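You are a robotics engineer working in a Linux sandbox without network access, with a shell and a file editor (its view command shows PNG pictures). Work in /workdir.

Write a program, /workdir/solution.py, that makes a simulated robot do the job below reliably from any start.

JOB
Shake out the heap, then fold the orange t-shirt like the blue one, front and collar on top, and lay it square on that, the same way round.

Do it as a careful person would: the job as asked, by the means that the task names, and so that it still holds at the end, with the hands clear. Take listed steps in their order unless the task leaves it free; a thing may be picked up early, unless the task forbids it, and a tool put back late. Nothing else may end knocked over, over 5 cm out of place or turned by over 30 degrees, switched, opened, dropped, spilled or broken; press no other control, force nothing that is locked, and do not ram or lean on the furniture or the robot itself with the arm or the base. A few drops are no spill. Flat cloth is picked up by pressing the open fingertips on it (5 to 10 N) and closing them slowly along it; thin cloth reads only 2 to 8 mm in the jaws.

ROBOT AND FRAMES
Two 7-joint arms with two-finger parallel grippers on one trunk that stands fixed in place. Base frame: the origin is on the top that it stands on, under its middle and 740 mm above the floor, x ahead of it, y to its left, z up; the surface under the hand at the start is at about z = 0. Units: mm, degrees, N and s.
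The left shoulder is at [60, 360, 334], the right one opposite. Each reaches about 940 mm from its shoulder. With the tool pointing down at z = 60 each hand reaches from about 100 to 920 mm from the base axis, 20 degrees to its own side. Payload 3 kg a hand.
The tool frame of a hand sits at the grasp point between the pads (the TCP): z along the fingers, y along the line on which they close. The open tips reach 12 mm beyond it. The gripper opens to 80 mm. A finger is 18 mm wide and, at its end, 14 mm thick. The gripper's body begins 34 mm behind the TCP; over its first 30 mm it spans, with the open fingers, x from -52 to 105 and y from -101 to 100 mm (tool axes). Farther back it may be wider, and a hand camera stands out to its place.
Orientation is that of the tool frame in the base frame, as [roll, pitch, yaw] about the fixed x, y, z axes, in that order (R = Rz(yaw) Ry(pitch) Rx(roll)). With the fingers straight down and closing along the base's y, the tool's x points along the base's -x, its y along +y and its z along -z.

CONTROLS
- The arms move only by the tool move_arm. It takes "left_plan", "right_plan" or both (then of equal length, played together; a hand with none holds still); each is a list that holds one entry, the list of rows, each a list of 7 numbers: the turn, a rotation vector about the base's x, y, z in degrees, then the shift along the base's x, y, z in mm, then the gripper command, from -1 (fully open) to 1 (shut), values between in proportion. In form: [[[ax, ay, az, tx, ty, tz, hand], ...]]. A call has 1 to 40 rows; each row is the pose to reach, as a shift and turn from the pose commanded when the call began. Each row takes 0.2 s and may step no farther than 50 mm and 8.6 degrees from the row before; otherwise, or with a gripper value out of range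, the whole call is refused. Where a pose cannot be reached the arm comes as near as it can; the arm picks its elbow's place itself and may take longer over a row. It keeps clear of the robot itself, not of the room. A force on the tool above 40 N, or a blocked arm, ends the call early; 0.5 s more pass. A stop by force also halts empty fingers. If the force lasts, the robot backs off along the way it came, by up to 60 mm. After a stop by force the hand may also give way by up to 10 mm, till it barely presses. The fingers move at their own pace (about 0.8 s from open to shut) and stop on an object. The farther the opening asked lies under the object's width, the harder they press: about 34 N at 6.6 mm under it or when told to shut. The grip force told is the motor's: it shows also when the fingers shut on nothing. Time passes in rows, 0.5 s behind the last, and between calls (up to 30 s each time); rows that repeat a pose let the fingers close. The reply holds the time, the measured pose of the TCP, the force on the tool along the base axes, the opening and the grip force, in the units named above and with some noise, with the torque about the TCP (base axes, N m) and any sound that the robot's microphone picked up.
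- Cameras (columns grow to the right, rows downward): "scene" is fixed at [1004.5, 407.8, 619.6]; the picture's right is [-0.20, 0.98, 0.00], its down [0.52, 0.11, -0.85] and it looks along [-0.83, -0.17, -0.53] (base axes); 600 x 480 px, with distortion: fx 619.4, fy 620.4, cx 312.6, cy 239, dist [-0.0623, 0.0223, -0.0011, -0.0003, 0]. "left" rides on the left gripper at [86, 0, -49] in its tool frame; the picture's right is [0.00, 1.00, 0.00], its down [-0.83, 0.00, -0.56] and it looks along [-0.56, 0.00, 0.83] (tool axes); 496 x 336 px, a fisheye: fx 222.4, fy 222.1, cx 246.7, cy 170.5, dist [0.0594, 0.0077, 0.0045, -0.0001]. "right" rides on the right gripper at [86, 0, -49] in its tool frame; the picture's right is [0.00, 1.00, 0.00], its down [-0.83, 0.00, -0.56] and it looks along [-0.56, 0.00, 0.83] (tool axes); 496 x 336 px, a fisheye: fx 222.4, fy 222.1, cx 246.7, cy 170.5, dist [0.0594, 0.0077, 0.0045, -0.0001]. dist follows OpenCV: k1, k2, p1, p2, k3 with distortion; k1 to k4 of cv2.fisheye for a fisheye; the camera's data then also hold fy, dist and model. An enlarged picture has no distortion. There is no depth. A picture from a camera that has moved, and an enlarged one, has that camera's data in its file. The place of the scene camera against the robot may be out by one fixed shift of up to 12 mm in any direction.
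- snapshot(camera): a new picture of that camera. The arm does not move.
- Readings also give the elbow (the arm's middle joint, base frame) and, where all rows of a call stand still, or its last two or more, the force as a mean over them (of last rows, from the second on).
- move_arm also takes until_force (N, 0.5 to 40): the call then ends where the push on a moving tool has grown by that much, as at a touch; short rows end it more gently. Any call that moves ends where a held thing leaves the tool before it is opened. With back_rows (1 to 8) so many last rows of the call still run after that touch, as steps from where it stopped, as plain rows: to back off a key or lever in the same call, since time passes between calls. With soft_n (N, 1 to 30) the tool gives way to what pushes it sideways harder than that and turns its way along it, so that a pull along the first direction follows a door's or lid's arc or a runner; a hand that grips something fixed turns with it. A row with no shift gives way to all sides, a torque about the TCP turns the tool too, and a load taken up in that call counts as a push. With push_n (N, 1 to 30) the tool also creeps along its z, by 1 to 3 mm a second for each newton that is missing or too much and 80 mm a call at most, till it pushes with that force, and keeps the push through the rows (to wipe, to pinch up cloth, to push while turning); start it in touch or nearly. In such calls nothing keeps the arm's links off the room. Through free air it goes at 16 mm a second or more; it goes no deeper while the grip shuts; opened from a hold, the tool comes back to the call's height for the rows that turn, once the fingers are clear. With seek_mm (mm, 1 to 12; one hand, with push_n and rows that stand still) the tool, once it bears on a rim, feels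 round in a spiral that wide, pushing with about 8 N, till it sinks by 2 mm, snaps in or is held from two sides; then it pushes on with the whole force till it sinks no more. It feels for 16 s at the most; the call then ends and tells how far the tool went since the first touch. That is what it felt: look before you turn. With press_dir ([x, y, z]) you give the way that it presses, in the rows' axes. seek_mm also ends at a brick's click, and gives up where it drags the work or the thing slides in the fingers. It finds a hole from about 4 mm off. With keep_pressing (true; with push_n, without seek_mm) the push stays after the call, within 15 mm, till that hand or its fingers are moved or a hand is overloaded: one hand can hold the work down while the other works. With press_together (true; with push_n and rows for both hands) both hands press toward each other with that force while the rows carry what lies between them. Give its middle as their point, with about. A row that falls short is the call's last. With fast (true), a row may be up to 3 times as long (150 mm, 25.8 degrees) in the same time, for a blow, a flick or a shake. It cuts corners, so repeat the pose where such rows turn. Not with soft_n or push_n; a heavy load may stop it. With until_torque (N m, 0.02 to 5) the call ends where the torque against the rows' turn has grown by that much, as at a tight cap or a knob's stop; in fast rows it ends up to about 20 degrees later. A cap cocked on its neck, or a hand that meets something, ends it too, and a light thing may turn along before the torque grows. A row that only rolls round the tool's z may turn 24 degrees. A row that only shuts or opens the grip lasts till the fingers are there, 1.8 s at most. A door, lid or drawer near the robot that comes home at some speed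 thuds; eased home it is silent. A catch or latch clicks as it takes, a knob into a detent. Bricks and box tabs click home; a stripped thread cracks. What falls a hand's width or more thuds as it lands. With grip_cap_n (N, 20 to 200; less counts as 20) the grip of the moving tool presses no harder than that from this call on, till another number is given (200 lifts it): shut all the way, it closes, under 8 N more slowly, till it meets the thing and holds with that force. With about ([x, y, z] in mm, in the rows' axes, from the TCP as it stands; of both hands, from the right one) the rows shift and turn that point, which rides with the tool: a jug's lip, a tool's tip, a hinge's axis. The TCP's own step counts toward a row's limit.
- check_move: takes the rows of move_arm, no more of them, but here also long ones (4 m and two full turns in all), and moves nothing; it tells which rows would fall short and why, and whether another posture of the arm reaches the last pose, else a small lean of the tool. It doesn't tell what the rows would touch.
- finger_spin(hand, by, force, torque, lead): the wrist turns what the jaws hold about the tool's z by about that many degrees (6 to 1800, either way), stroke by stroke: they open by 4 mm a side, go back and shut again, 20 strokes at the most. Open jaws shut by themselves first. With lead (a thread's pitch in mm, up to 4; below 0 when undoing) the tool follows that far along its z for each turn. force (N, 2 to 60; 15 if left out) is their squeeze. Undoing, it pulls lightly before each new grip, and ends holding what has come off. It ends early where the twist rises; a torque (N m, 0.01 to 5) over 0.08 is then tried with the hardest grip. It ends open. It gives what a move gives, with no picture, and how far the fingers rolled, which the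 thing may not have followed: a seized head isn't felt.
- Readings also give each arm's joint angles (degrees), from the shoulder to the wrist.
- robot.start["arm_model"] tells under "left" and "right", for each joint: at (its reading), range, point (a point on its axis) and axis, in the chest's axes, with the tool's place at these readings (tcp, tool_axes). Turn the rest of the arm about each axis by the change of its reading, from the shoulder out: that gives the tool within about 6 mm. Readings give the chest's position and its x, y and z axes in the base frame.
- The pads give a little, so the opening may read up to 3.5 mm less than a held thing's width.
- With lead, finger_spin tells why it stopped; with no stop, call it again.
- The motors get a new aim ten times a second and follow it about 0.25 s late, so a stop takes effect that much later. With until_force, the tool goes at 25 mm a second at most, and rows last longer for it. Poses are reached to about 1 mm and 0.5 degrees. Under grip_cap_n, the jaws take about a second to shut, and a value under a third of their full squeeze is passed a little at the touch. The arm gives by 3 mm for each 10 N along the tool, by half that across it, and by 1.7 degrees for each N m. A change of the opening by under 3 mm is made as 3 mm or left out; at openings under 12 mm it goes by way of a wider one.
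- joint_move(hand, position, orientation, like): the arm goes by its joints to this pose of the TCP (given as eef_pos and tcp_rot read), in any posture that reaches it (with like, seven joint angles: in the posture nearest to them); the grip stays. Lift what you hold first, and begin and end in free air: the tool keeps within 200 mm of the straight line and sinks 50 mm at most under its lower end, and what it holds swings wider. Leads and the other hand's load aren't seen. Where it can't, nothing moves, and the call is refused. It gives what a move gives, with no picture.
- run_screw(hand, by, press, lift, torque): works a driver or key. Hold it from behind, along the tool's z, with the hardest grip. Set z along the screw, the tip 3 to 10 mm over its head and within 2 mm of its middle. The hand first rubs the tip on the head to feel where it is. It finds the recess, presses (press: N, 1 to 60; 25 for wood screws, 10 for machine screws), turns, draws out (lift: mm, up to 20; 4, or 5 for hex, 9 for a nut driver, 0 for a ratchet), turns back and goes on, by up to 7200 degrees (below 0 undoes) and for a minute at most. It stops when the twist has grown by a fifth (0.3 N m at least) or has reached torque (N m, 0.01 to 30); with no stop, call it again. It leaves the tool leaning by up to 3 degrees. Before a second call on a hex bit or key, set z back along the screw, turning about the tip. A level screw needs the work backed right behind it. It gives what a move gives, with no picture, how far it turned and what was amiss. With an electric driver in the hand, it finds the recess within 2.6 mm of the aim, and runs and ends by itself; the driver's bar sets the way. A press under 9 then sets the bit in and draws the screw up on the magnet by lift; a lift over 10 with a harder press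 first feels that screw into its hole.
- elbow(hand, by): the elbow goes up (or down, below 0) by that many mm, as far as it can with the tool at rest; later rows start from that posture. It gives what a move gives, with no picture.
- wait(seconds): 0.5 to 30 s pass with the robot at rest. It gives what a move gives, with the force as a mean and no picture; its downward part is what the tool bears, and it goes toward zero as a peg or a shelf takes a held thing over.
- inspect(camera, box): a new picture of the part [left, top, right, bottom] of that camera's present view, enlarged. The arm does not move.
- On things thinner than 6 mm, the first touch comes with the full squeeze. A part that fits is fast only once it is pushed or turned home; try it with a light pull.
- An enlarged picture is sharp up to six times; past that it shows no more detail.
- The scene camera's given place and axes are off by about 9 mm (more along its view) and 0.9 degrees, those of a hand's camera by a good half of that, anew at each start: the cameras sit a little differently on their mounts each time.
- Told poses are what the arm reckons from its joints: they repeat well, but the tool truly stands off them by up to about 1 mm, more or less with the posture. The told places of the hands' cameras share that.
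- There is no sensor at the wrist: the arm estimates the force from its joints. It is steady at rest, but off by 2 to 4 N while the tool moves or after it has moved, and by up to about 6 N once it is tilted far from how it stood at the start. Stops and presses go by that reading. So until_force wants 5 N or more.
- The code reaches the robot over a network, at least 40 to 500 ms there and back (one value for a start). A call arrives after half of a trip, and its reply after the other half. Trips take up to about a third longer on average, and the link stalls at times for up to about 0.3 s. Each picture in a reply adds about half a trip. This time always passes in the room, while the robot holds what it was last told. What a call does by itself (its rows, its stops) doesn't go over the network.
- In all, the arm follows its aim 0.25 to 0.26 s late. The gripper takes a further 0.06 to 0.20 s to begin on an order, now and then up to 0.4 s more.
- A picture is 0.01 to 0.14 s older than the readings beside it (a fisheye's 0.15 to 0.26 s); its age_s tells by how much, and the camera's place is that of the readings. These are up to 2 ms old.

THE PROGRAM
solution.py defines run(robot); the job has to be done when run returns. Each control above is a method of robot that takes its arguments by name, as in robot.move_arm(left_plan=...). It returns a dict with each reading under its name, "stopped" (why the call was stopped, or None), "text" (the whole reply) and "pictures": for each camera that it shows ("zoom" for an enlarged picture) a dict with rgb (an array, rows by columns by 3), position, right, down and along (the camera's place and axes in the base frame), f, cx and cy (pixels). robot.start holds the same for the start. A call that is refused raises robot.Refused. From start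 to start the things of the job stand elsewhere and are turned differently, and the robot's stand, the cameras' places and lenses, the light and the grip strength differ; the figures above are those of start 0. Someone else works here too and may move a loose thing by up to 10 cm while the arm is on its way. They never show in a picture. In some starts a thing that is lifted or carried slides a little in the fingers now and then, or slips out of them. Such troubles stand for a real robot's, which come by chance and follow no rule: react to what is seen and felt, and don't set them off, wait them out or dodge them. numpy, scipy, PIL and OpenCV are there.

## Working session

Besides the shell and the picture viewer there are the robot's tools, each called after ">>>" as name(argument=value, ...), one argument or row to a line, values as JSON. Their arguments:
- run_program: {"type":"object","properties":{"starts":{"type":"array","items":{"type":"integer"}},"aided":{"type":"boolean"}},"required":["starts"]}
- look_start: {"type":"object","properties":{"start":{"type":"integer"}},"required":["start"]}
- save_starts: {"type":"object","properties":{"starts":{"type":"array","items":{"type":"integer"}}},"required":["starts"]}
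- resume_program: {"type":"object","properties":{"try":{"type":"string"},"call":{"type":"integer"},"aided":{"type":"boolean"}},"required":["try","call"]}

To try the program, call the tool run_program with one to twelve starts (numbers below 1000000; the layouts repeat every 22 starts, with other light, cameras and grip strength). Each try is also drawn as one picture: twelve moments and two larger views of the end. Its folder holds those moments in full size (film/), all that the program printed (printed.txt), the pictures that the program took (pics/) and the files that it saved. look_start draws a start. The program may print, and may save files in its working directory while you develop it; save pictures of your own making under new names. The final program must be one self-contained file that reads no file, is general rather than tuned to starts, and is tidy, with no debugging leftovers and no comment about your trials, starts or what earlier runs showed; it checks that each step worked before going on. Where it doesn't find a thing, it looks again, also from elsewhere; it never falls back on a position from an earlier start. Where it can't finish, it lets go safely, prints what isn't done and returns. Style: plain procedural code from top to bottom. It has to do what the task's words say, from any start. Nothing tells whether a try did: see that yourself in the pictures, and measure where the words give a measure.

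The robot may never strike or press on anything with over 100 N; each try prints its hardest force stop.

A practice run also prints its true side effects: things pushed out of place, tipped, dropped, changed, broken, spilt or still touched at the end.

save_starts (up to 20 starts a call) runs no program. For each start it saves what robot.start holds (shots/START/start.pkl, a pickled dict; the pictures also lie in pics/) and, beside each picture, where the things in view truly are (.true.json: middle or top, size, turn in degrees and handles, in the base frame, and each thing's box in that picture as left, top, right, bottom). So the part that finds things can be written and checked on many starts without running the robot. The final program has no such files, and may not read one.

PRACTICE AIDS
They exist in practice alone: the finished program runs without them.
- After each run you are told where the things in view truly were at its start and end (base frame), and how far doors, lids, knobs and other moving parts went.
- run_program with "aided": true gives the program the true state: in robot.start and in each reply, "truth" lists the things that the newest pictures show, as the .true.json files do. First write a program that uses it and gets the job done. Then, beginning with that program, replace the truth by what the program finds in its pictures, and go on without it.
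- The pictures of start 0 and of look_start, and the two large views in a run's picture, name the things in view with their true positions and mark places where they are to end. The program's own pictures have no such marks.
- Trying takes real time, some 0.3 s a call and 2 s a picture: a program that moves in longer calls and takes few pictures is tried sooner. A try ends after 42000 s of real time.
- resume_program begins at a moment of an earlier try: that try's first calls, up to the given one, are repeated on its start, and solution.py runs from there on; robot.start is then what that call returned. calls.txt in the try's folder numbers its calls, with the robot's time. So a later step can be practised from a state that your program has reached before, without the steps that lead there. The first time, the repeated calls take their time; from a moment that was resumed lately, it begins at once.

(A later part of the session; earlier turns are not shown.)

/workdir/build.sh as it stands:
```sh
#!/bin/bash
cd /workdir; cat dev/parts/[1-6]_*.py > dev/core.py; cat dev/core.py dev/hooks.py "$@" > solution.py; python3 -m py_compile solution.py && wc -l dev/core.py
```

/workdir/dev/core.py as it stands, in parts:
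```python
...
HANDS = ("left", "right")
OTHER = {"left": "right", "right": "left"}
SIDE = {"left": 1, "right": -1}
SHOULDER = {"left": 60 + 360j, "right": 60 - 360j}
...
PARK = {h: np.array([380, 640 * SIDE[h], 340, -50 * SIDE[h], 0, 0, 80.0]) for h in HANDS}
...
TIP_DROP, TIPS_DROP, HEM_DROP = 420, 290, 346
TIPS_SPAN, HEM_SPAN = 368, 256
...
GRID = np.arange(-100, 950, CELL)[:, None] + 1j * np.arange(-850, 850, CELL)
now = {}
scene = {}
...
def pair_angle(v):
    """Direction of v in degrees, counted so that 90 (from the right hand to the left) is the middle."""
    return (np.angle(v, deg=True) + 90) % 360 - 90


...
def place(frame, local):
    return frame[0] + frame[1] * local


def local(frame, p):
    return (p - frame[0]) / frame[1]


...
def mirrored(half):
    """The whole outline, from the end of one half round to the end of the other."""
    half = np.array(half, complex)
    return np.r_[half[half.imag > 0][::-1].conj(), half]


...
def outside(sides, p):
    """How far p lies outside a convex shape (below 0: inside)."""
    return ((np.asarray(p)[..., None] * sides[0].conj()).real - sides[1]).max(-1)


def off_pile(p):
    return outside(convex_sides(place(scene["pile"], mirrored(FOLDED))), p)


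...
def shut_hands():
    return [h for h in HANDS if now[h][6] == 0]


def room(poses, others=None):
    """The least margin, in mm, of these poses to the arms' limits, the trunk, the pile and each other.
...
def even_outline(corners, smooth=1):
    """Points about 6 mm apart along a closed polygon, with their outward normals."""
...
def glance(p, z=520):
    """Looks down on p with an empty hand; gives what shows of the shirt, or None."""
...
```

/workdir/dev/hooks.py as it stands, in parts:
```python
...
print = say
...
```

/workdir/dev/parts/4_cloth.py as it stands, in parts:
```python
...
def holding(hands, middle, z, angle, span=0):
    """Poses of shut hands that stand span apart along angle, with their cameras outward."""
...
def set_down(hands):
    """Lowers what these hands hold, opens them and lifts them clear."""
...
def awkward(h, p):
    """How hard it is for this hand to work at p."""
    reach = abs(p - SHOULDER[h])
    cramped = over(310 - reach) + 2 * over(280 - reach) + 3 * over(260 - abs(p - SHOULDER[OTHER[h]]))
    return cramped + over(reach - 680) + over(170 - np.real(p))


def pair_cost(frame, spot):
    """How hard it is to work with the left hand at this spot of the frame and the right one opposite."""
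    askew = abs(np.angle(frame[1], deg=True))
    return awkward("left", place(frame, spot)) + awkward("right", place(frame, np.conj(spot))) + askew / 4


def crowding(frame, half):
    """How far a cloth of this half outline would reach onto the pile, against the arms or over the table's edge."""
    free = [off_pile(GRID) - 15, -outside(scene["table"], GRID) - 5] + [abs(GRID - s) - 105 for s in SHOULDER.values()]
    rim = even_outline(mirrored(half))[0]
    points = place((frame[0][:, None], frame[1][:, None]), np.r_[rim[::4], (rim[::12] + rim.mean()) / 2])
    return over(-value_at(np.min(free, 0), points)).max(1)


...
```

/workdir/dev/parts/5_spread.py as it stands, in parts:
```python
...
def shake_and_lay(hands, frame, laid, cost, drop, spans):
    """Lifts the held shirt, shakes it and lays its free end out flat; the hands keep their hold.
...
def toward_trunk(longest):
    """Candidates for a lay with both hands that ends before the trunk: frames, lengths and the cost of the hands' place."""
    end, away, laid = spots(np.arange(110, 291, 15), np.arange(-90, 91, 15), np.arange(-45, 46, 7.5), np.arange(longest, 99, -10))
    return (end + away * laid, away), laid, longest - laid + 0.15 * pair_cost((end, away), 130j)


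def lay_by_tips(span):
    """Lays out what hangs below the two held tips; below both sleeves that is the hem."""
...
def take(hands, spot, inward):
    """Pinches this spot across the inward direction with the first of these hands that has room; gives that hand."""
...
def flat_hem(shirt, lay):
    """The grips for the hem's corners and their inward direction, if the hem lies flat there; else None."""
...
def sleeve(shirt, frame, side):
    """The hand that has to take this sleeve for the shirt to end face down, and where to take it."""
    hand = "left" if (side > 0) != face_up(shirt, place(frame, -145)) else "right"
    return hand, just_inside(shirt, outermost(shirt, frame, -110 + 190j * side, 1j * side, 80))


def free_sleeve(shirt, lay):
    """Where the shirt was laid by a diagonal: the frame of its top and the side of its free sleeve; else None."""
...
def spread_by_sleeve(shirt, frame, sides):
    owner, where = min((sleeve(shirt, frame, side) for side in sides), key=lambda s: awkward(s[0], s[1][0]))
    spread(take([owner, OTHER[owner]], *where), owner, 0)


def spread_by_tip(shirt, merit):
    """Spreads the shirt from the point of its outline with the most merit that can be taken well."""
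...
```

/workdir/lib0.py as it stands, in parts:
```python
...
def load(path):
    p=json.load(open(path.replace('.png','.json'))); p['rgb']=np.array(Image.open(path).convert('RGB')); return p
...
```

```bash
cd /workdir && cat dev/parts/5_*.py
```

```text
# ---------------------------------------------------------------- shaking out

def shake_and_lay(hands, frame, laid, cost, drop, spans):
    """Lifts the held shirt, shakes it and lays its free end out flat; the hands keep their hold.

    The cheapest of the candidates is taken: frame is where the free end comes to lie, pointing away
    from the hands, and laid is the length that is laid. Gives the frame that was taken.
    """
    def way(k):
        away, far = frame[1][k, None], laid[k, None]
        back = np.array([-20, -20, 5, 0, 0, 0]) + far * np.array([0, 0, 0, 0.5, 1, 1])
        z = np.minimum(drop - back + [95, 50, 0, 0, 0, 0], [np.inf] * 5 + [45])
        span = spans[0] + (spans[1] - spans[0]) * np.array([0, 0, 0, 0.5, 1, 1])
        angle = pair_angle(away * (1j if len(hands) == 2 else -SIDE[hands[0]]))
        return holding(hands, frame[0][k, None] - away * back, z, angle, span)

    k = cheapest(cost, lambda k: room(way(k), PARK).min(-1))
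    ways = way(k)
    scene["lay"] = None, None
    lift({h: p[0] for h, p in ways.items()}, 90)
    go({h: p[0] + np.outer([-45, 45, -45, 45, 0, 0, 0], np.eye(7)[2]) for h, p in ways.items()}, 135)
    go({h: p[1:-1] for h, p in ways.items()})
    scene["shirt"] = frame[0][k] - frame[1][k] * min(laid[k], 280) / 2
    check_hold(hands)
    return frame[0][k], frame[1][k]


def lay_in_line(h):
    """Lays the shirt that hangs from this hand in a line, with its lowest tip toward the other hand."""
    end, away, laid = spots(np.arange(160, 401, 20), SIDE[h] * np.arange(20, 261, 20),
                            -90 * SIDE[h] + np.arange(-45, 46, 7.5), 270)
    frame = (end + away * laid, away)
    cost = 4 * crowding(frame, [100 + 70j, -300 + 70j]) + 2 * awkward(OTHER[h], place(frame, 66)) + awkward(h, end) / 2
    cost += abs(frame[0] - 280 + 50j * SIDE[h]) / 3
    return shake_and_lay([h], frame, laid, cost, TIP_DROP, (0, 0))


def toward_trunk(longest):
    """Candidates for a lay with both hands that ends before the trunk: frames, lengths and the cost of the hands' place."""
    end, away, laid = spots(np.arange(110, 291, 15), np.arange(-90, 91, 15), np.arange(-45, 46, 7.5), np.arange(longest, 99, -10))
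    return (end + away * laid, away), laid, longest - laid + 0.15 * pair_cost((end, away), 130j)


def lay_by_tips(span):
    """Lays out what hangs below the two held tips; below both sleeves that is the hem."""
    frame, laid, cost = toward_trunk(190)
    cost += 6 * crowding(frame, [12 + 150j, -90 + 170j, -190 + 170j]) + pair_cost(frame, -30 + 128j)
    lay = shake_and_lay(HANDS, frame, laid, cost, TIPS_DROP, (span, 260))
    set_down(HANDS)
    scene["lay"] = "by two tips", lay


def lay_by_hem(grips, inward):
    """Takes the hem's corners and lays the shirt out with its collar away from the robot."""
    pinch(grips, 30, inward)
    frame, laid, cost = toward_trunk(HEM_DROP - 6)
    cost += 6 * crowding(frame, [5, 16 + 76j, -50 + 175j, -100 + 205j, -170 + 185j, -250 + 145j]) + pair_cost(frame, -40 + 72j)
    cost += sum(np.minimum(*(awkward(h, place(frame, -102 + s)) for h in HANDS)) for s in (160j, -160j))
    lay = shake_and_lay(HANDS, frame, laid, cost, HEM_DROP, (HEM_SPAN, HEM_SPAN))
    set_down(HANDS)
    scene["lay"] = "by the hem", lay


def take(hands, spot, inward):
    """Pinches this spot across the inward direction with the first of these hands that has room; gives that hand."""
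    angles = 90 + np.arange(-120, 121, 15)
    for h in hands:
        grips = holding([h], spot, 0, angles)
        spare = pinch_room(grips, 40)
        k = np.argmax(np.minimum(spare, 20) - abs(angles - 90) / 30 + 5 * abs((heading(angles) / inward).real))
        if spare[k] > 0:
            pinch({h: grips[h][k]}, 40)
            return h
    raise RuntimeError("the shirt is out of reach")


def just_inside(shirt, tip):
    """A spot on the cloth just inside this point of its outline, and the direction that leads there."""
    inward = unit(GRID[shirt["mask"] & (abs(GRID - tip) < 45)].mean() - tip)
    return tip + 24 * inward, inward


def outermost(shirt, frame, around, outward, within):
    """The outline's outermost point near this place of the frame."""
    points = local(frame, shirt["edge"][0])
    return shirt["edge"][0][np.argmax((points / outward).real - 100 * over(abs(points - around) - within))]


def best_fit(shirt, model, directions):
    frame = fits(shirt["edge"], model, directions, 1)[0]
    return matched(shirt["edge"], model, frame).mean(), frame


def face_up(shirt, around):
    return np.sum(abs(shirt["print"] - around) < 70) * CELL**2 > 1000


def flat_hem(shirt, lay):
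    """The grips for the hem's corners and their inward direction, if the hem lies flat there; else None."""
    share, frame = best_fit(shirt, pattern(HEM), lay[1] * heading(np.arange(-24, 25, 3)))
    left, right = (outermost(shirt, frame, 143j * side, 1 + 1j * side, 50) - frame[1] * (38 + 18j * side) for side in (1, -1))
    if share > 0.8:
        return holding(HANDS, (left + right) / 2, 0, pair_angle(left - right), abs(left - right)), 1j * unit(left - right)
    return None


def sleeve(shirt, frame, side):
    """The hand that has to take this sleeve for the shirt to end face down, and where to take it."""
    hand = "left" if (side > 0) != face_up(shirt, place(frame, -145)) else "right"
    return hand, just_inside(shirt, outermost(shirt, frame, -110 + 190j * side, 1j * side, 80))


def free_sleeve(shirt, lay):
    """Where the shirt was laid by a diagonal: the frame of its top and the side of its free sleeve; else None."""
    model, found = pattern(TOP + SLEEVE), []
    for side in (1, -1):
        shown = part_of(model, side * model[0].imag > -100)
        found.append((*best_fit(shirt, shown, lay[1] * heading(-side * np.arange(16, 71, 3))), side))
    share, frame, side = max(found, key=lambda f: f[0])
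    return (frame, side) if share > 0.66 and abs(np.angle(frame[1] / lay[1], deg=True)) < 56 else None


def spread(h, owner, doubt=40):
    """Passes the shirt on till it hangs by a true tip in the owner's hand; then lays it out by that and the lowest tip.

    From a true tip the shirt is longest. The more doubt there is about the hold, the more length is asked for.
    """
    for passes in range(4):
        line = lay_in_line(h)
        for held in (True, False):
            shirt = glance(line[0])
            if shirt is None:
                raise RuntimeError("the shirt is out of sight")
            tip = outermost(shirt, line, -80, 1, 220)
            beyond = local(line, tip).real
            if held and h == owner and beyond > 12 + doubt - 12 * passes:
                take([OTHER[h]], *just_inside(shirt, tip))
                return lay_by_tips(min(330 + beyond, TIPS_SPAN))
            if held:
                set_down([h])
        owner = OTHER[owner]
        h = take([owner, OTHER[owner]], *just_inside(shirt, tip))
    raise RuntimeError("the shirt stays tangled")


def spread_by_sleeve(shirt, frame, sides):
    owner, where = min((sleeve(shirt, frame, side) for side in sides), key=lambda s: awkward(s[0], s[1][0]))
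    spread(take([owner, OTHER[owner]], *where), owner, 0)


def spread_by_tip(shirt, merit):
    """Spreads the shirt from the point of its outline with the most merit that can be taken well."""
    points = shirt["edge"][0]
    unsound = over(outside(scene["table"], points) + 30) + over(25 - off_pile(points))
    unsound += np.minimum(*(awkward(h, points) for h in HANDS))
    luck = now["dice"].uniform(0, 1 + 40 * scene["hitches"], len(points))
    spot, inward = just_inside(shirt, points[np.argmax(merit - unsound + luck)])
    h = take(sorted(HANDS, key=lambda h: awkward(h, spot) + abs(spot - SHOULDER[h]) / 20), spot, inward)
    spread(h, h)


def spread_further(shirt, lay):
    """Goes on from a lay by two tips: to the hem if that lies flat, else toward a hold on both sleeves."""
    hem = flat_hem(shirt, lay)
    if hem and pinch_room(hem[0], 30, hem[1]) > -3:
        return lay_by_hem(*hem)
    top = free_sleeve(shirt, lay)
    if not top:
        return spread_by_tip(shirt, local(lay, shirt["edge"][0]).real)
    hand, where = sleeve(shirt, *top)
    if SIDE[hand] != top[1]:
        return spread_by_sleeve(shirt, top[0], top[1:])
    other_sleeve = outermost(shirt, lay, -190 - 140j * top[1], -0.6 - 1j * top[1], 80)
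    take([OTHER[hand]], *just_inside(shirt, other_sleeve))
    take([hand], *where)
    return lay_by_tips(TIPS_SPAN - 10)
```

```bash
cd /workdir && cat dev/parts/6_*.py; cat dev/hooks.py
```

```text
# ---------------------------------------------------------------- folding

def edge_along(shirt, frame, start, direction):
    """How far the cloth reaches from a point of the frame in this direction."""
    steps = np.arange(0, 260.0)
    on_cloth = value_at(shirt["mask"], place(frame, start + direction * steps))
    return steps[on_cloth.argmin()]


def widths(shirt, frame):
    """How far the cloth reaches to the left and to the right, at three places along the sleeves."""
    return np.array([[edge_along(shirt, frame, t, 1j * side) for t in (-60, -90, -120)] for side in (1, -1)])


def top_of(shirt, lay):
    """The frame of a shirt that was laid by its hem, and whether it lies ready to be folded."""
    model = pattern(TOP + [-165 + 170j, -175 + 145j, -260 + 145j])
    model = part_of(model, (model[0].real > -58) | (model[0].real < -180))
    _, frame = best_fit(shirt, model, lay[1] * heading(np.arange(-12, 13, 2)))
    shoulders = matched(shirt["edge"], model, frame)[model[0].real > -58].mean()
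    return frame, shoulders > 0.7 and widths(shirt, frame)[:, 1:].min() > 135 and not face_up(shirt, place(frame, -145))


def fold_sleeve(shirt, frame, side):
    """Pinches the sleeve's edge and turns it over onto the back; one that is folded too wide is drawn further in."""
    inward, reach = -1j * side * frame[1], widths(shirt, frame)[int(side < 0)]
    folded = reach[1] < 135
    along = -65 - 27 * reach.argmax() if folded else -86
    edge = min(edge_along(shirt, frame, along, 1j * side), 200)
    start = place(frame, along + 1j * side * (edge - 32))
    goal = place(frame, along - 4 + 1j * side * (2 * FOLD_LINE - edge + (-12 if folded else 30)))
    sweep = np.linspace(0, np.pi, 7)[1:]
    p = start + (goal - start) * (1 - np.cos(sweep)) / 2
    z = np.interp(sweep, [0, np.pi], [18, 30]) + min(0.55 * abs(goal - start), 60) * np.sin(sweep)
    choices = []
    for h in HANDS:
        for angle in pair_angle(inward * np.array([1j, -1j])):
            grips, way = holding([h], start, 0, angle), holding([h], p, z, angle)
            spare = min(pinch_room(grips, 28, inward), room(way).min(), 30)
            choices.append((spare - abs(angle - 90) / 50 - awkward(h, start) / 10 - abs(start - SHOULDER[h]) / 100, spare, grips, way))
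    _, spare, grips, way = max(choices, key=lambda c: c[0])
    if spare < -5:
        raise RuntimeError("a sleeve is out of reach")
    pinch(grips, 28, inward)
    go(way)
    check_hold(grips)
    let_go(grips, inward, 30, 8, 15)


def s_way(frame, base, span):
    """The hands' way that lays the hanging shirt in this frame: hem first, then the chest back over it."""
    along = np.array([52, 52, -46, -114, -142, -112, -42, 15, 48])
    z = np.array([405, 365, 295, 210, 165, 180, 160, 108, 40])
    origin, direction = np.asarray(frame[0])[..., None], np.asarray(frame[1])[..., None]
    return holding(HANDS, origin + direction * along, z + base, pair_angle(direction / 1j), span)


def free_spot(span):
    """A frame on the bare table where the folded shirt can be laid and be fetched by one hand."""
    spot, direction, _ = spots(np.arange(200, 601, 20), np.arange(-400, 401, 20), 180 + np.arange(-45, 46, 15))
    carrier = min(HANDS, key=lambda h: abs(scene["pile"][0] - SHOULDER[h]))
    frame = (spot, direction)
    cost = 6 * crowding(frame, [130 + 110j, -130 + 110j]) + 2 * awkward(carrier, place(frame, -60))
    cost += sum(pair_cost((spot, -direction), t + 72j) for t in (140, -110)) + abs(direction - scene["pile"][1]) * 20
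    k = cheapest(cost, lambda k: room(s_way((spot[k], direction[k]), 0, span)).min(-1))
    return spot[k], direction[k]


def fold_in_half(shirt, frame):
    """Lifts the shirt by its shoulders and lays it folded on the pile, or beside it if both hands cannot get there."""
    aside = 1j * np.array([1, -1]) * (np.clip(widths(shirt, frame)[:, :2].mean(1), 80, 102) - 14)
    left, right = (place(frame, s - 91 + edge_along(shirt, frame, s - 60, 1)) for s in aside)
    span = abs(left - right)
    spot = None if room(s_way(scene["pile"], scene["pile_top"], span)).min() > 2 else free_spot(span)
    base = 0 if spot else scene["pile_top"]
    pinch(holding(HANDS, (left + right) / 2, 0, pair_angle(left - right), span), 28, 1j * unit(left - right))
    scene["lay"] = None, None
    lift({h: way[0] for h, way in s_way(spot or scene["pile"], base, span).items()}, 45)
    follow_pile([corrected(p) for p in snap(HANDS)])
    target = spot or scene["pile"]
    scene["shirt"] = target[0]
    go(s_way(target, base, span))
    check_hold(HANDS)
    let_go(HANDS, target[1], 24, 53)
    scene["lay"] = "folded", None


def fold(shirt, frame):
    """Does the next fold of the shirt that lies face down in this frame. False if it no longer lends itself to that."""
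    collar = pattern(TOP)
    in_place = matched(shirt["edge"], collar, frame)[abs(collar[0].imag) < 70].mean() > 0.4
    reach = widths(shirt, frame)
    too_wide = np.array([1, -1])[(reach - [0, 0, 6]).max(1) > FOLD_LINE + 12 + 5 * scene["folds"]]
    scene["folds"] += 1
    if not in_place or reach.min() < 66 or scene["folds"] > 4:
        return False
    for side in too_wide:
        fold_sleeve(shirt, frame, side)
    if too_wide.size == 0:
        fold_in_half(shirt, frame)
    return True


def folded_frame(shirt):
    """The frame of the shirt if it lies neatly folded, front up, else None."""
    if not face_up(shirt, shirt["middle"]) or not 0.7 < area(shirt["mask"]) / 32000 < 1.4:
        return None
    points = shirt["edge"][0]
    turn = heading(cv2.minAreaRect(np.c_[points.real, points.imag].astype("f4"))[2]) * 1j ** np.arange(4)
    direction = turn[np.argmax(((shirt["middle"] - shirt["print"].mean()) / turn).real)]
    q = points / direction
    low, high = (np.percentile(q.real, k) + 1j * np.percentile(q.imag, k) for k in (2, 98))
    frame, size = ((low + high) / 2 * direction, direction), high - low
    filled = area(shirt["mask"]) / (size.real * size.imag)
    print_at = local(frame, shirt["print"].mean())
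    neat = abs(size.real - 194) < 25 and abs(size.imag - 174) < 25 and filled > 0.85 and abs(print_at.imag) < 22
    return frame if neat else None


def off_target(frame):
    """How far the folded shirt's corners are from where they belong."""
    corners = np.array([95 + 84j, 95 - 84j, -95 + 84j, -95 - 84j])
    miss = local(scene["pile"], place(frame, corners)) - corners
    return max(abs(miss.real).max(), abs(miss.imag).max())


def carry(shirt, frame):
    """Takes the folded shirt by the middle of its fold and lays it on the pile, collar end first."""
    start = place(frame, 46 - edge_along(shirt, frame, 0, -1))
    goal, direction = scene["pile"]
    p = np.r_[start + frame[1] * np.array([16, 76, 76]), goal + direction * np.array([95, 85, 10, -52])]
    z = np.r_[height(start) + np.array([90, 200, 240]), scene["pile_top"] + np.array([225, 160, 95, 27])]
    choices = []
    for h in HANDS:
        for first in pair_angle(frame[1] * np.array([1j, -1j])):
            for full_turn in (-360, 0, 360):
                turn = np.angle(direction / frame[1], deg=True) + full_turn
                grips = holding([h], start, 0, first)
                way = holding([h], p, z, first + turn * np.array([0, 0, 0, 1, 1, 1, 1]))
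                spare = min(pinch_room(grips, 44, frame[1]), room(way).min(), 30)
                choices.append((spare - abs(turn) / 50, grips, way))
    spare, grips, way = max(choices, key=lambda c: c[0])
    if spare < -8:
        raise RuntimeError("the pile is out of reach")
    pinch(grips, 44, frame[1], 4)
    go(way)
    check_hold(grips)
    scene["shirt"] = goal
    let_go(grips, -direction, 44)


# ---------------------------------------------------------------- the job

def advance():
    """Looks at the shirt and does the next step. True once it lies folded on the pile."""
    if shut_hands():
        return spread(shut_hands()[0], shut_hands()[0])
    shirt = look() if scene["shirt"] is not None else None
    if shirt is None:
        scene["shirt"] = survey(now["dice"].uniform(-12, 12) if "camera_error" in scene else 0)
        return False
    how, frame = scene["lay"]
    if how == "by two tips" and scene["hitches"] < 2:
        return spread_further(shirt, frame)
    if how == "by the hem" and scene["hitches"] < 2:
        frame, ready = top_of(shirt, frame)
        if not ready:
            return spread_by_sleeve(shirt, frame, (1, -1))
        how = "face down"
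        scene.update(lay=(how, frame), folds=0)
    if how == "face down" and fold(shirt, frame):
        return False
    if how == "folded" and (frame := folded_frame(shirt)):
        return off_target(frame) < 20 or carry(shirt, frame)
    return spread_by_tip(shirt, abs(shirt["edge"][0] - shirt["middle"]))


def run(robot):
    scene.clear()
    scene.update(shirt=None, lay=(None, None), hitches=0)
    now.clear()
    now.update(robot=robot, reply=robot.start, dice=np.random.default_rng(0))
    take_bearings(HANDS)
    for _ in range(ROUNDS):
        try:
            if advance():
                print("The orange t-shirt lies folded on the blue one.")
                return
            scene["hitches"] = 0
        except (RuntimeError, robot.Refused) as hitch:
            print("step broken off:", hitch)
            scene["hitches"] += 1
            recover(scene["hitches"] < 2)
    recover(False)
    print("Not done: the orange t-shirt does not lie neatly folded on the blue one.")


# ======== dev hooks
import os, time, pickle, traceback
_T0 = time.time(); _N = [0]
_MOCK = os.environ.get("MOCKDIR")
LIMIT = float(os.environ.get("LIMIT", 380))
def say(*a):
    with open("log.txt", "a") as f: f.write(" ".join(map(str, a)) + "\n")
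print = say
def _c(p): return f"({p.real:.0f},{p.imag:.0f})"
def _f(fr): return _c(fr[0]) + f"@{np.angle(fr[1], deg=True):.0f}"
def _t(): return f"t={now['reply']['time']:.0f} c={_V.get('calls')}"
def _wrap(name, after=None, before=None):
    f = globals()[name]
    def g(*a, **k):
        if before: before(*a, **k)
        r = f(*a, **k)
        if after: after(r, *a, **k)
        return r
    globals()[name] = g
_V = {"tag": "start"}
def _tag(t): return lambda *a, **k: _V.update(tag=t)
def _save():
    if "im" in _V: cv2.imwrite(_V["name"], _V["im"][::-1, ::-1, ::-1])
def _px(p): q = (np.asarray(p) - _V["o"]) / 1.5; return np.stack([q.imag, q.real], -1).round().astype("i4")
def _dots(P, c):
    for q in _px(P): cv2.circle(_V["im"], tuple(map(int, q)), 0, c)
def _truth(key):
    return [t for t in _V.get("truth") or [] if key in t["name"]]
def _after_follow(r, pics):
    _V["pic"] = pics[0]
    if len(pics) > 1: say("   hang", _true_in((np.mean([flat(now[h]) for h in HANDS]), 1j * unit(flat(now["left"]) - flat(now["right"])))))
    if len(pics) > 1 or abs(_V.get("pile", 0) - scene["pile"][0]) > 4: say("   pile", _f(scene["pile"]), [(t["centre"], t.get("yaw")) for t in _truth("blue") + _truth("yellow")]); _V["pile"] = scene["pile"][0]
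_wrap("follow_pile", _after_follow)
def _after_look(sh, p, z=0):
    _N[0] += 1
    c = sh["middle"] if sh else p
    _V["o"] = c - 300 - 300j; g = _V["o"] + 1.5 * (np.arange(400)[:, None] + 1j * np.arange(400))
    _V["im"] = np.clip(np.exp(np.nan_to_num(from_above(_V["pic"], height(g) + 4, g))) * 1.4, 0, 255).astype("u1")
    _V["name"] = f"v_{_N[0]:02d}.png"
    pickle.dump({"pic": _V["pic"], "scene": dict(scene), "truth": _V.get("truth"), "last": _V.get("last"), "now": {h: now[h] for h in HANDS}}, open(f"s_{_N[0]:02d}.pkl", "wb"))
    if sh: _dots(sh["edge"][0], (0, 255, 0))
    _dots(even_outline(place(scene["pile"], mirrored(FOLDED)))[0][::2], (255, 255, 255))
    if "last" in _V: _dots(place(_V["last"], np.r_[np.arange(-60, 61, 6) * 1j, -np.arange(0, 90, 6)]), (120, 120, 255))
    for t in _truth("orange"):
        if "own_corners" in t:
            for k, q in enumerate(_px(flat(np.array(t["own_corners"] + [t["neck"]])))): cv2.putText(_V["im"], "o", (int(q[0]) - 4, int(q[1]) + 3), 0, 0.45, [(255, 0, 255), (255, 0, 255), (0, 0, 0), (0, 0, 0), (255, 255, 255)][k], 1)
    _save()
    say(f"L{_N[0]} {_t()} real={time.time()-_T0:.0f} step={_V['tag']}", sh and f"mid {_c(sh['middle'])} area {area(sh['mask'])/1000:.0f} print {len(sh['print'])*CELL**2:.0f} whole {sh['whole']} held {shut_hands()}")
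_wrap("glance", _after_look)
def _after_fit(r, sh, model, dirs):
    if r[0] > 0.62: _dots(place(r[1], model[0]), (80, 200, 255)); _save()
    say(f"   fit {len(model[0])} {r[0]:.2f} {_f(r[1])}")
_wrap("best_fit", _after_fit)
_wrap("top_of", lambda r, sh, lay: say("   top", _f((local(lay, r[0][0]), r[0][1] / lay[1])), r[1], widths(sh, r[0]).astype(int).tolist()))
def _before_pinch(grips, opening, inward=0, least=0):
    if "im" in _V:
        for h, g in grips.items():
            d = 1j * heading(g[3]) * opening / 2; m = flat(g) - inward * opening / 2
            cv2.line(_V["im"], *[tuple(map(int, q)) for q in _px([m - d, m + d])], (255, 255, 0) if h == "left" else (0, 255, 255), 2)
        _save()
    _V["tries"] = []
def _hands(hs): return " ".join(f"{h[0]}{now[h][:6].round().astype(int).tolist()} op {now['reply'][h+'_opening']}" for h in hs)
_wrap("pinch", lambda r, grips, *a, **k: say("   pinch", _t(), _hands(grips), *_V["tries"]), _before_pinch)
def _after_go(r, ways, speed=45, may_stop=False, **k):
    R = now["reply"]
    if may_stop:
        h = list(ways)[0]; _V["tries"].append(f"[z{R[h+'_eef_pos'][2]} F{R[h+'_wrist_force'][2]:.0f}{' STOP' if R['stopped'] else ''}" if k else f"{R[h+'_opening']}{' STOP' if R['stopped'] else ''}]")
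    for h in ways:
        if not _MOCK:
            e = np.linalg.norm(arm_balls(h, now[h])[0][len(HAND_BALLS)] - R[h + "_elbow"])
            if e > 130 and abs(e - _V.get("e", 0)) > 30: _V["e"] = e; say("   elbow off", h, round(e), now[h].round().tolist(), R[h + "_joint angles"])
            q5 = R[h + "_joint angles"][4]
            if abs(q5) > 50 and abs(q5 - _V.get("q5" + h, 0)) > 25: _V["q5" + h] = q5; say("   wrist off", h, now[h].round().tolist(), R[h + "_joint angles"])
_wrap("go", _after_go)
def _after_lay(r, hands, frame, laid, cost, drop, spans):
    _V["last"] = r; _V["tag"] = {TIP_DROP: "line", TIPS_DROP: "tips", HEM_DROP: "hem"}[drop]
    say("   laid", _V["tag"], _f(r), _t(), _hands(hands))
_wrap("shake_and_lay", _after_lay)
_wrap("fold_sleeve", None, _tag("sleeve")); _wrap("fold_in_half", None, _tag("folded")); _wrap("carry", None, _tag("carried"))
def _shot(tag):
    if _MOCK or not _V.get("film"): return
    p = np.mean([now[h][:3] for h in shut_hands()], 0) - [0, 0, 120] if shut_hands() else in_space(scene["shirt"], 40)
    c = _V["scenecam"]; x, y, d = (p - c["position"]) @ camera_axes(c); r = c["f"] * (260 if shut_hands() else 160) / d
    u, v = np.clip(c["cx"] + c["f"] * x / d, r, 600 - r), np.clip(c["cy"] + c["f"] * y / d, min(r, 240), 480 - min(r, 240))
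    z = now["robot"].inspect(camera="scene", box=[int(u - r), max(0, int(v - r)), int(u + r), min(480, int(v + r))])["pictures"]["zoom"]["rgb"]
    _V["k"] = _V.get("k", 0) + 1; cv2.imwrite(f"x_{_V['k']:02d}{tag}.png", z[..., ::-1])
_wrap("lift", lambda *a: _V["tag"] == "folded" and _shot("hang"))
_wrap("let_go", lambda *a: _V["tag"] in ("folded", "carried") and _shot("done"), lambda *a: _V["tag"] in ("folded", "carried") and _shot("laid"))
_wrap("let_go", None, lambda hs, *a, **k: say("   release", _t(), _hands(hs)))
_wrap("recover", None, lambda k: say("   recover", _t(), _hands(HANDS), _V.get("tries", "")) or _V.update(tag=_V["tag"].rstrip("X") + "X"))
_wrap("survey", lambda r, *a: say("survey", _t(), r, "pile" in scene and (_f(scene["pile"]), round(scene["pile_top"]), scene["table"][1].round().tolist(), scene["camera_error"].round(1).tolist())))
def _true_in(fr):
    return [np.round(np.c_[local(fr, flat(P)).real, local(fr, flat(P)).imag, P[:, 2]]).astype(int).tolist() for P in [np.array(t["own_corners"] + [t["neck"], t["centre"]]) for t in _truth("orange") if "own_corners" in t]]
_wrap("fold", None, lambda sh, fr: say("   widths", widths(sh, fr).astype(int).tolist(), _true_in(fr)))
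def _after_folded(r, sh):
    q = local(r or scene["pile"], sh["edge"][0])
    say("   folded", r and (_f((local(scene["pile"], r[0]), r[1] / scene["pile"][1])), round(off_target(r))), "size", round(np.ptp(q.real)), round(np.ptp(q.imag)))
    say("   true", _true_in(r if r and abs(r[0] - scene["pile"][0]) > 100 else scene["pile"]), [(t["centre"], t.get("yaw")) for t in _truth("blue")], _f(scene["pile"]))
    if not _MOCK:
        z = now["robot"].inspect(camera=_V["pic"]["hand"], box=[178, 60, 318, 200])["pictures"]["zoom"]["rgb"]
        cv2.imwrite(f"z_{_N[0]:02d}.png", z[..., ::-1])
_wrap("folded_frame", _after_folded)
def _before_adv():
    if now["reply"]["time"] - now["robot"].start["time"] > LIMIT + 90 * (scene["lay"][0] in ("by the hem", "face down", "folded")): raise SystemExit
_wrap("advance", None, _before_adv)
_run = run
class _Spy:
    def __init__(s, r): s.r = r; s.start = r.start; s.Refused = r.Refused; _V["calls"] = 0
    def __getattr__(s, name):
        def f(**k):
            try: out = getattr(s.r, name)(**k)
            except s.Refused as e: say("   REFUSED", name, str(e)[:160], k.get("position", "")); raise
            _V["calls"] += 1
            if "short" in out.get("text", ""): say("   TEXT", out["text"][max(0, out["text"].index("short") - 60):][:260].replace("\n", " "))
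            if name == "snapshot": _V["truth"] = out.get("truth")
            return out
        return f
def run(robot):
    if "scene" in robot.start.get("pictures", {}): _V["scenecam"] = robot.start["pictures"]["scene"]; _V["film"] = True
    try: _run(_Spy(robot))
    except SystemExit: say("time limit")
    except Exception: say(traceback.format_exc()[-900:])
    say("end", _t(), f"real={time.time()-_T0:.0f}")
```

```bash
cd /workdir && ls; ls -d tries/* 2>/dev/null | tail -5; ls $(ls -d */029_start50 029_start50 2>/dev/null | head -1); cat mockall.sh brief.sh last.sh; cat dev/mock2.py | head -150
```

```text
__pycache__
brief.sh
build.sh
bystep.py
dev
last.sh
lib0.py
mockall.sh
pics
pilemove.py
res.py
runs
sheet.py
shots
show.sh
show2.sh
solution.py
start0
xs.py
calls.txt
film
film.png
log.txt
pics
printed.txt
s_01.pkl
s_02.pkl
s_03.pkl
s_04.pkl
s_05.pkl
s_06.pkl
s_07.pkl
s_08.pkl
s_09.pkl
s_10.pkl
s_11.pkl
s_12.pkl
s_13.pkl
s_14.pkl
s_15.pkl
s_16.pkl
s_17.pkl
solution.py
v_01.png
v_02.png
v_03.png
v_04.png
v_05.png
v_06.png
v_07.png
v_08.png
v_09.png
v_10.png
v_11.png
v_12.png
v_13.png
v_14.png
v_15.png
v_16.png
v_17.png
#!/bin/bash
cd /workdir
for f in ${FACES:-0 1}; do for l in ${@:-0 1 2 3 5 6 7 9 10 12 14 19}; do echo "$l $f"; done; done | xargs -P2 -L1 sh -c 'timeout 500 python3 dev/mock3.py $0 $1 > /tmp/mock_$0_$1.txt 2>&1'
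for f in ${FACES:-0 1}; do for l in ${@:-0 1 2 3 5 6 7 9 10 12 14 19}; do echo "== $l $f: $(grep -o 'step=[a-zX]*' /tmp/mock_${l}_$f.txt | cut -c6- | tr '\n' ' ') $(grep ^end /tmp/mock_${l}_$f.txt)"; grep -E '!!|broken|Error|Not done|letting' /tmp/mock_${l}_$f.txt | cut -c1-170 | uniq | head -4; done; done
#!/bin/bash
cd /workdir; date
for d in runs/$1_*; do s=${d##*start}; echo "== $s (L$((s%22))): $(grep -o 'step=[a-zX]*' $d/log.txt | cut -c6- | tr '\n' ' ') $(grep ^end $d/log.txt)"; grep -E 'broken|Error|Not done|lies folded|letting|  folded|widths' $d/log.txt | cut -c1-150 | uniq -c | sed 's/^ *1 //' | head -${2:-8}; done
#!/bin/bash
# last.sh [n-th last] : log and pictures of the last try
cd /workdir; date; d=$(ls -d runs/* | sort | tail -${1:-1} | head -1); echo $d; cut -c1-200 $d/log.txt
python3 - $d <<'PY'
from lib0 import *
import sys,glob
d=sys.argv[1]; fs=sorted(glob.glob(d+'/v_*.png'))+sorted(glob.glob(d+'/x_*.png'))+sorted(glob.glob(d+'/z_*.png'))
ims=[]
for f in fs:
    i=np.array(Image.open(f).convert('RGB')); k=430/max(i.shape[:2]); i=cv2.resize(i,None,fx=k,fy=k,interpolation=cv2.INTER_AREA if k<1 else cv2.INTER_CUBIC)
    o=np.zeros((430,430,3),'u1'); o[:i.shape[0],:i.shape[1]]=i[:430,:430]; ims.append(cv2.putText(o,f.split('/')[-1][:-4],(3,14),0,.5,(255,255,0),1))
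grid(ims,4 if len(ims)>6 else 3)
PY
import sys,os,pickle,json,numpy as np,cv2,shutil
from scipy.spatial.transform import Rotation as Rot
sys.path.insert(0,'/workdir/dev'); sys.path.insert(0,'/workdir'); import kin, cal
L=int(sys.argv[1]); FACE=int(sys.argv[2]) if len(sys.argv)>2 else 0
d=f'/tmp/mock/{L}_{FACE}'; shutil.rmtree(d,ignore_errors=True); os.makedirs(d); os.chdir(d); os.environ['MOCKDIR']=d; os.environ['LIMIT']='450'
G={}; exec(compile(open('/workdir/solution.py').read(),'solution.py','exec'),G)
SC=pickle.load(open('/workdir/dev/scenes.pkl','rb'))[L]
place,mirrored,flat,unit=G['place'],G['mirrored'],G['flat'],G['unit']
class Refused(Exception): pass
C={'poly':SC['heap']+np.exp(1j*np.arange(14)*np.pi/7)*np.tile([105,80],7),'daisy':None}
def dense(p): return np.concatenate([np.linspace(a,b,12) for a,b in zip(p,np.roll(p,-1))])
class M:
    Refused=Refused
    def __init__(s,i):
        s.start=pickle.load(open(f'/workdir/shots/{i}/start.pkl','rb'))
        s.r=dict(s.start); s.r['pictures']={}; s.q={h:s.start[h+'_joint angles'] for h in ('left','right')}; s.n=0; s.sv=cal.survey(i); s.worst=[999,999]
    def move_arm(s,left_plan=None,right_plan=None,fast=False,**kw):
        n=None; Q={}; s.n+=1; bad=''
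        assert not(fast and 'push_n' in kw)
        for h,p in (('left',left_plan),('right',right_plan)):
            if p is None: continue
            json.dumps([p,fast,kw])
            a=np.array(p[0]); assert 1<=len(a)<=40 and a.shape[1]==7 and n in (None,len(a)); n=len(a)
            assert np.abs(a[:,6]).max()<=1,a[:,6]
            b=np.vstack([np.zeros(7),a]); k=3 if fast else 1
            assert np.linalg.norm(np.diff(b[:,3:6],axis=0),axis=1).max()<=50*k,'step'
            R=Rot.from_rotvec(b[:,:3],degrees=True)
            assert np.degrees((R[1:]*R[:-1].inv()).magnitude()).max()<=8.6*k,'turn'
            Q[h]=[]; R0=Rot.from_euler('xyz',s.r[h+'_tcp_rot'],degrees=True)
            for i in range(n):
                s.q[h],e,ea,mg=kin.ik(h,np.array(s.r[h+'_eef_pos'])+a[i,3:6],(R[i+1]*R0).as_matrix(),s.q[h],9); Q[h].append(s.q[h])
                if e>3 or ea>2: bad=f' REACH {h} row {i} {np.round(np.array(s.r[h+"_eef_pos"])+a[i,3:6])} e={e:.0f} {ea:.0f} q={np.round(s.q[h])}'
            s.r[h+'_eef_pos']=[round(float(v),1) for v in np.array(s.r[h+'_eef_pos'])+a[-1,3:6]]
            if 'push_n' in kw: s.r[h+'_eef_pos'][2]-=7
            s.r[h+'_tcp_rot']=list((R[-1]*Rot.from_euler('xyz',s.r[h+'_tcp_rot'],degrees=True)).as_euler('xyz',degrees=True))
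            s.r[h+'_opening']=max(4,40*(1-a[-1,6]))
        g=gp=999
        for i in range(n):
            sp=[kin.spheres(h,Q[h][i] if h in Q else s.q[h]) for h in ('left','right')]
            for k,h in enumerate(('left','right')):
                if kin.gap(sp[k],kin.POLE)<gp: info=(h,i,np.round(Q[h][i] if h in Q else s.q[h]),sp[k][np.argmin([kin.gap(b[None],kin.POLE) for b in sp[k]])].round(),sp[k][11].round())
            g=min(g,kin.gap(*sp)); gp=min(gp,kin.gap(sp[0],kin.POLE),kin.gap(sp[1],kin.POLE))
        if bad or g<5 or gp<10: G['say'](f'!! call {s.n} gap {g:.0f} pole {gp:.0f}',bad,info)
        s.r['time']=round(s.r['time']+.2*n+.8,1); s.r['stopped']=None
        return dict(s.r)
    def wait(s,seconds): s.r['time']+=seconds+.3; return dict(s.r)
    def snapshot(s,camera):
        s.r['time']+=.4
        for k,(h,p) in enumerate(s.sv):
            if h==camera: s.sv.pop(k); return {'pictures':{camera:p}}
        p=dict(s.start['pictures'][camera]); R=Rot.from_euler('xyz',s.r[camera+'_tcp_rot'],degrees=True)
        p['position']=list(np.array(s.r[camera+'_eef_pos'])+R.apply([86,0,-49]));p['right']=R.apply([0,1,0]);p['down']=R.apply([-.828,0,-.561]);p['along']=R.apply([-.561,0,.828])
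        from lib0 import project
        q=G['corrected']({**p,'hand':camera})
        im=np.zeros_like(p['rgb']); im[:]=(130,90,55)
        def fill(poly,z,c):
            u,v,_=project(q,G['in_space'](poly,z)); cv2.fillPoly(im,[(np.c_[u,v]*16).astype('i4')],c,cv2.LINE_8,4)
        fill(dense(place(SC['pile'],mirrored(G['FOLDED']))),35,(55,75,95))
        P=dense(C['poly']); fill(P,G['height'](P)+4,(150,78,48))
        if C['daisy'] is not None: P=C['daisy']+43*np.exp(1j*np.arange(20)*np.pi/10); fill(P,G['height'](P)+4,(160,150,135))
        p['rgb']=im
        return {'pictures':{camera:p}}
lg=G['let_go']
def let_go(hands,toward,opening,stroke=0,climb=0):
    now,scene=G['now'],G['scene']; P=[flat(now[h]) for h in hands]; m=np.mean(P); caller=sys._getframe(1); name=caller.f_code.co_name; v=caller.f_locals
    S=dense(mirrored(G['SHIRT'])); C['daisy']=None
    if name=='hang_and_lay':
        a=v['away'][v['k']]; laid=v['laid'][v['k']]
        if len(hands)==1: C['poly']=place((m,a),np.array([-15+12j,-15-12j,300-80j,min(laid,395)-50j,340+10j,350+70j]))
        elif v['drop']==350:
            u=caller.f_back.f_locals; ph=flat(now[u['h']]); d=unit(2*m-2*ph); org=ph-18*d-36*a+143*a+372*d; fr=(org,d)
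            C['poly']=place(fr,S.real+1j*np.clip(S.imag,-176,176)); C['fr']=fr
            heldside=np.sign((-a/d).imag)   # +1: held corner is on the frame's left
            if (heldside>0)!=(u['k']==0): C['daisy']=place(fr,-145)
        elif v['drop']<330:
            fr=(m+a*(min(laid,270)-372),-a); C['poly']=place(fr,np.minimum(S.real,min(laid,270)-362)+1j*S.imag); C['chir']=FACE
            if FACE: C['daisy']=place(fr,-150)
        else:
            fr=(m+a*(laid-15),a); C['poly']=place(fr,np.maximum(S.real,-laid-15)+1j*np.clip(S.imag,-176,176)); C['fr']=fr
            good=v['cost'].__name__=='fold_cost'; natural=((P[0]-P[1])/a).imag>0
            if good!=natural: C['daisy']=place(fr,-145)
    elif name=='fold_sleeve':
        q=G['local'](C['fr'],C['poly']); lim=86+np.maximum(-q.real-150,0)*.25; s=v['side']; C['poly']=place(C['fr'],q.real+1j*s*np.minimum(q.imag*s,lim))
    else:
        fr=v['target'] if name=='fold_in_half' else scene['pile']; C['poly']=place(fr,mirrored([88,97+48j,82+84j,-96+82j,-96])); C['daisy']=place(fr,-48)
    lg(hands,toward,opening,stroke,climb)
G['let_go']=let_go
G['run'](M(L)); print(open('log.txt').read())
```

```bash
cd /workdir && sed -n '/^def lay_by_tips/,/^def lay_by_hem/p;/^def spread(/,/^# ----.*folding/p;/^def advance/,/^def run/p' runs/029_start50/solution.py; cat dev/mock3.py | sed -n '/^lg=\|^def shake\|^sl=/,$p' | head -70
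```

```text
def lay_by_tips(span):
    """Lays out what hangs below the two held tips; below both sleeves that is the hem."""
    frame, laid, cost = toward_trunk(190)
    cost += 6 * crowding(frame, [150j, -90 + 170j, -190 + 170j]) + pair_cost(frame, -30 + 128j)
    return shake_and_lay(HANDS, frame, laid, cost, TIPS_DROP, (span, min(span, 260)))


def lay_by_hem(grips, inward):
def spread(h, owner, by_sleeve=False):
    """From one hand's hold works toward a hold on both sleeves, and lays the shirt out from there."""
    scene["lay"] = None, None
    second, span = take_second_tip(h, owner)
    lay = lay_by_tips(span)
    free = second if by_sleeve else OTHER[second]
    set_down([free])
    shirt = glance(place(lay, -70 + 70j * SIDE[free]))
    top = shirt and not flat_hem(shirt, lay) and free_sleeve(shirt, lay)
    if top and top[1] == SIDE[free] and abs(np.angle(top[0][1] / lay[1], deg=True)) < 56:
        hand, where = sleeve(shirt, *top)
        if hand == free:
            take([free], *where)
            lay = lay_by_tips(TIPS_SPAN)
    set_down(shut_hands())
    scene["lay"] = "by two tips", lay


def spread_by_sleeve(shirt, frame, sides):
    owner, where = min((sleeve(shirt, frame, side) for side in sides), key=lambda s: awkward(s[0], s[1][0]))
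    spread(take([owner, OTHER[owner]], *where), owner, True)


def spread_anyhow(shirt):
    """Takes a heap by its middle and a shirt that lies more open by an outlying tip."""
    points, heap = shirt["edge"][0], area(shirt["mask"]) < 40000
    if heap:
        depth = cv2.distanceTransform(shirt["mask"].astype("u1"), cv2.DIST_L2, 3)
        spot, inward = GRID.ravel()[depth.argmax()] + 12 * scene["hitches"] * heading(now["dice"].uniform(0, 360)), 1j
    else:
        unsound = over(outside(scene["table"], points) + 30) + over(40 - off_pile(points))
        unsound += np.minimum(*(awkward(h, points) for h in HANDS))
        luck = now["dice"].uniform(0, 5 + 40 * scene["hitches"], len(points))
        spot, inward = just_inside(shirt, points[np.argmax(abs(points - shirt["middle"]) - 2 * unsound + luck)])
    h = take(sorted(HANDS, key=lambda h: awkward(h, spot) + abs(spot - SHOULDER[h]) / 20), spot, inward)
    spread(h, None if heap else h)


# ---------------------------------------------------------------- folding
def advance():
    """Looks at the shirt and does the next step. True once it lies folded on the pile."""
    if shut_hands():
        return spread(shut_hands()[0], None)
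    shirt = look() if scene["shirt"] is not None else None
    if shirt is None:
        scene["shirt"] = survey(now["dice"].uniform(-12, 12) if "camera_error" in scene else 0)
        return False
    how, lay = scene["lay"]
    if how == "folded" and (frame := folded_frame(shirt)):
        return off_target(frame) < 20 or carry(shirt, frame)
    if how == "by the hem" and scene["hitches"] < 2:
        frame, ready = top_of(shirt, lay)
        if not ready:
            return spread_by_sleeve(shirt, frame, (1, -1))
        fold_in_half(*fold_sleeves(shirt, frame))
        scene["lay"] = "folded", None
        return False
    if how == "by two tips" and scene["hitches"] < 2:
        if (hem := flat_hem(shirt, lay)) and pinch_room(hem[0], 30, hem[1]) > -3:
            return lay_by_hem(*hem)
        if top := free_sleeve(shirt, lay):
            return spread_by_sleeve(shirt, top[0], top[1:])
    return spread_anyhow(shirt)


def run(robot):
```

```bash
cd /workdir && python3 - <<'E'
import re
p='dev/parts/5_spread.py'; s=open(p).read()
a=s.index('def lay_by_tips'); b=s.index('def lay_by_hem')
s=s[:a]+'''def lay_by_tips(span, keeper=None):
    """Lays out what hangs below the two held tips; below both sleeves that is the hem.

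    The keeper holds on while the other hand looks whether it can change over to the second sleeve.
    """
    frame, laid, cost = toward_trunk(190)
    cost += 6 * crowding(frame, [12 + 150j, -90 + 170j, -190 + 170j]) + pair_cost(frame, -30 + 128j)
    lay = shake_and_lay(HANDS, frame, laid, cost, TIPS_DROP, (span, 260))
    if keeper:
        free = OTHER[keeper]
        set_down([free])
        shirt = glance(place(lay, -70 + 70j * SIDE[free]))
        top = shirt and not flat_hem(shirt, lay) and free_sleeve(shirt, lay)
        if top and top[1] == SIDE[free] and sleeve(shirt, *top)[0] == free:
            take([free], *sleeve(shirt, *top)[1])
            return lay_by_tips(TIPS_SPAN)
    set_down(shut_hands())
    scene["lay"] = "by two tips", lay


'''+s[b:]
s=s.replace("return lay_by_tips(min(330 + beyond, TIPS_SPAN))","return lay_by_tips(min(330 + beyond, TIPS_SPAN), owner)")
a=s.index('    top = free_sleeve(shirt, lay)\n    if not top')
s=s[:a]+'''    if top := free_sleeve(shirt, lay):
        return spread_by_sleeve(shirt, top[0], top[1:])
    return spread_by_tip(shirt, local(lay, shirt["edge"][0]).real)


'''
open(p,'w').write(s)
p='dev/parts/4_cloth.py'; s=open(p).read()
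s=s.replace('''    free = [off_pile(GRID) - 15, -outside(scene["table"], GRID) - 5] + [abs(GRID - s) - 105 for s in SHOULDER.values()]
    rim = even_outline(mirrored(half))[0]
    points = place((frame[0][:, None], frame[1][:, None]), np.r_[rim[::4], (rim[::12] + rim.mean()) / 2])
''','''    free = [off_pile(GRID) - 15, -outside(scene["table"], GRID) - 5] + [abs(GRID - s) - 105 for s in SHOULDER.values()]
    rim = even_outline(mirrored(half))[0]
    points = place((frame[0][:, None], frame[1][:, None]), np.r_[rim[::4], (rim[::12] + rim.mean()) / 2, rim.mean()])
''')
open(p,'w').write(s)
E
cat > dev/t7.py <<'E'
# hem-lay candidates per layout
import pickle,sys,numpy as np
G={}; exec(open('/workdir/dev/core.py').read(),G); globals().update(G)
SC=pickle.load(open('/workdir/dev/scenes.pkl','rb'))
now.update({h:PARK[h].copy() for h in HANDS})
for L in map(int,sys.argv[1:]):
    scene.update({k:v for k,v in SC[L].items()})
    frame, laid, c0 = toward_trunk(HEM_DROP - 6)
    c1=crowding(frame, [5, 16 + 76j, -50 + 175j, -100 + 205j, -170 + 185j, -250 + 145j]); c2= pair_cost(frame, -40 + 72j)
    c3= sum(np.minimum(*(awkward(h, place(frame, -102 + s)) for h in HANDS)) for s in (160j, -160j))
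    cost=c0+6*c1+c2+c3
    print(L,'pile',np.round(scene['pile'][0]),round(np.angle(scene['pile'][1],deg=True)))
    def way(k):
        away, far = frame[1][k, None], laid[k, None]
        back = np.array([-20, -20, 5, 0, 0, 0]) + far * np.array([0, 0, 0, 0.5, 1, 1])
        z = np.minimum(HEM_DROP - back + [95, 50, 0, 0, 0, 0], [np.inf] * 5 + [45])
        return holding(HANDS, frame[0][k, None] - away * back, z, pair_angle(away*1j), HEM_SPAN+0*back)
    ks=np.argsort(cost)[:400]; sp=room(way(ks),PARK).min(-1); n=0
    for i,k in enumerate(ks):
        if i<2 or (sp[i]>6 and n<4):
            n+=sp[i]>6; print('  ',i,np.round(frame[0][k]),round(np.angle(frame[1][k],deg=True)),'laid',laid[k],'cost',round(cost[k]),'=',round(c0[k]),round(6*c1[k]),round(c2[k]),round(c3[k]),'spare',round(sp[i]))
E
./build.sh; python3 dev/t7.py 3 7 9 12 14 15 0 10
```

```text
1166 dev/core.py
3 pile (393+16j) -119
   0 (257+5j) -30 laid 170 cost 348 = 233 0 7 108 spare -68
   1 (264+10j) -30 laid 160 cost 348 = 236 8 7 97 spare -69
   121 (486+104j) 23 laid 310 cost 385 = 45 334 6 0 spare 27
   171 (489+85j) 15 laid 330 cost 392 = 42 347 4 0 spare 20
   254 (457+137j) 45 laid 300 cost 403 = 44 347 11 0 spare 14
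   258 (492+59j) 7 laid 340 cost 403 = 41 360 2 0 spare 27
7 pile (431+0j) -137
   0 (301+2j) -23 laid 190 cost 238 = 205 2 6 25 spare -65
   1 (306+21j) -23 laid 180 cost 239 = 214 0 6 19 spare -61
   73 (307+22j) -23 laid 100 cost 273 = 249 0 6 18 spare 10
   85 (317+40j) -30 laid 100 cost 275 = 246 0 7 22 spare 11
   93 (307-22j) 23 laid 100 cost 277 = 249 4 6 18 spare 10
   98 (317-40j) 30 laid 100 cost 278 = 246 3 7 22 spare 11
9 pile (420+41j) -153
   0 (304+5j) 23 laid 210 cost 220 = 193 0 6 21 spare -67
   1 (310-13j) 23 laid 200 cost 224 = 201 2 6 16 spare -70
   46 (322-52j) 23 laid 100 cost 262 = 252 0 6 4 spare 20
   61 (317-33j) 23 laid 110 cost 267 = 244 9 6 9 spare 7
   66 (325-35j) 30 laid 110 cost 269 = 236 12 7 13 spare 11
   83 (307-22j) 23 laid 100 cost 273 = 249 0 6 18 spare 10
12 pile (415+56j) -127
   0 (304-10j) 23 laid 210 cost 225 = 198 0 6 21 spare -72
   1 (304+5j) 23 laid 210 cost 235 = 193 15 6 21 spare -67
   63 (307-22j) 23 laid 100 cost 273 = 249 0 6 18 spare 10
   69 (317-25j) 30 laid 100 cost 274 = 245 0 7 22 spare 10
   77 (317-40j) 30 laid 100 cost 275 = 246 0 7 22 spare 11
   91 (322-52j) 23 laid 100 cost 279 = 252 17 6 4 spare 20
14 pile (488-22j) -135
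   0 (361-7j) -15 laid 260 cost 148 = 144 0 4 0 spare -49
   1 (350-24j) -23 laid 260 cost 148 = 143 0 6 0 spare -77
   11 (360-30j) 0 laid 250 cost 157 = 157 0 0 0 spare 9
   12 (360-15j) 0 laid 250 cost 157 = 157 0 0 0 spare 23
   13 (360+0j) 0 laid 250 cost 157 = 157 0 0 0 spare 30
   25 (360+15j) 0 laid 250 cost 160 = 157 3 0 0 spare 23Traceback (most recent call last):
  File "/workdir/dev/t7.py", line 7, in <module>
    scene.update({k:v for k,v in SC[L].items()})
                                 ~~^^^
KeyError: 15
```

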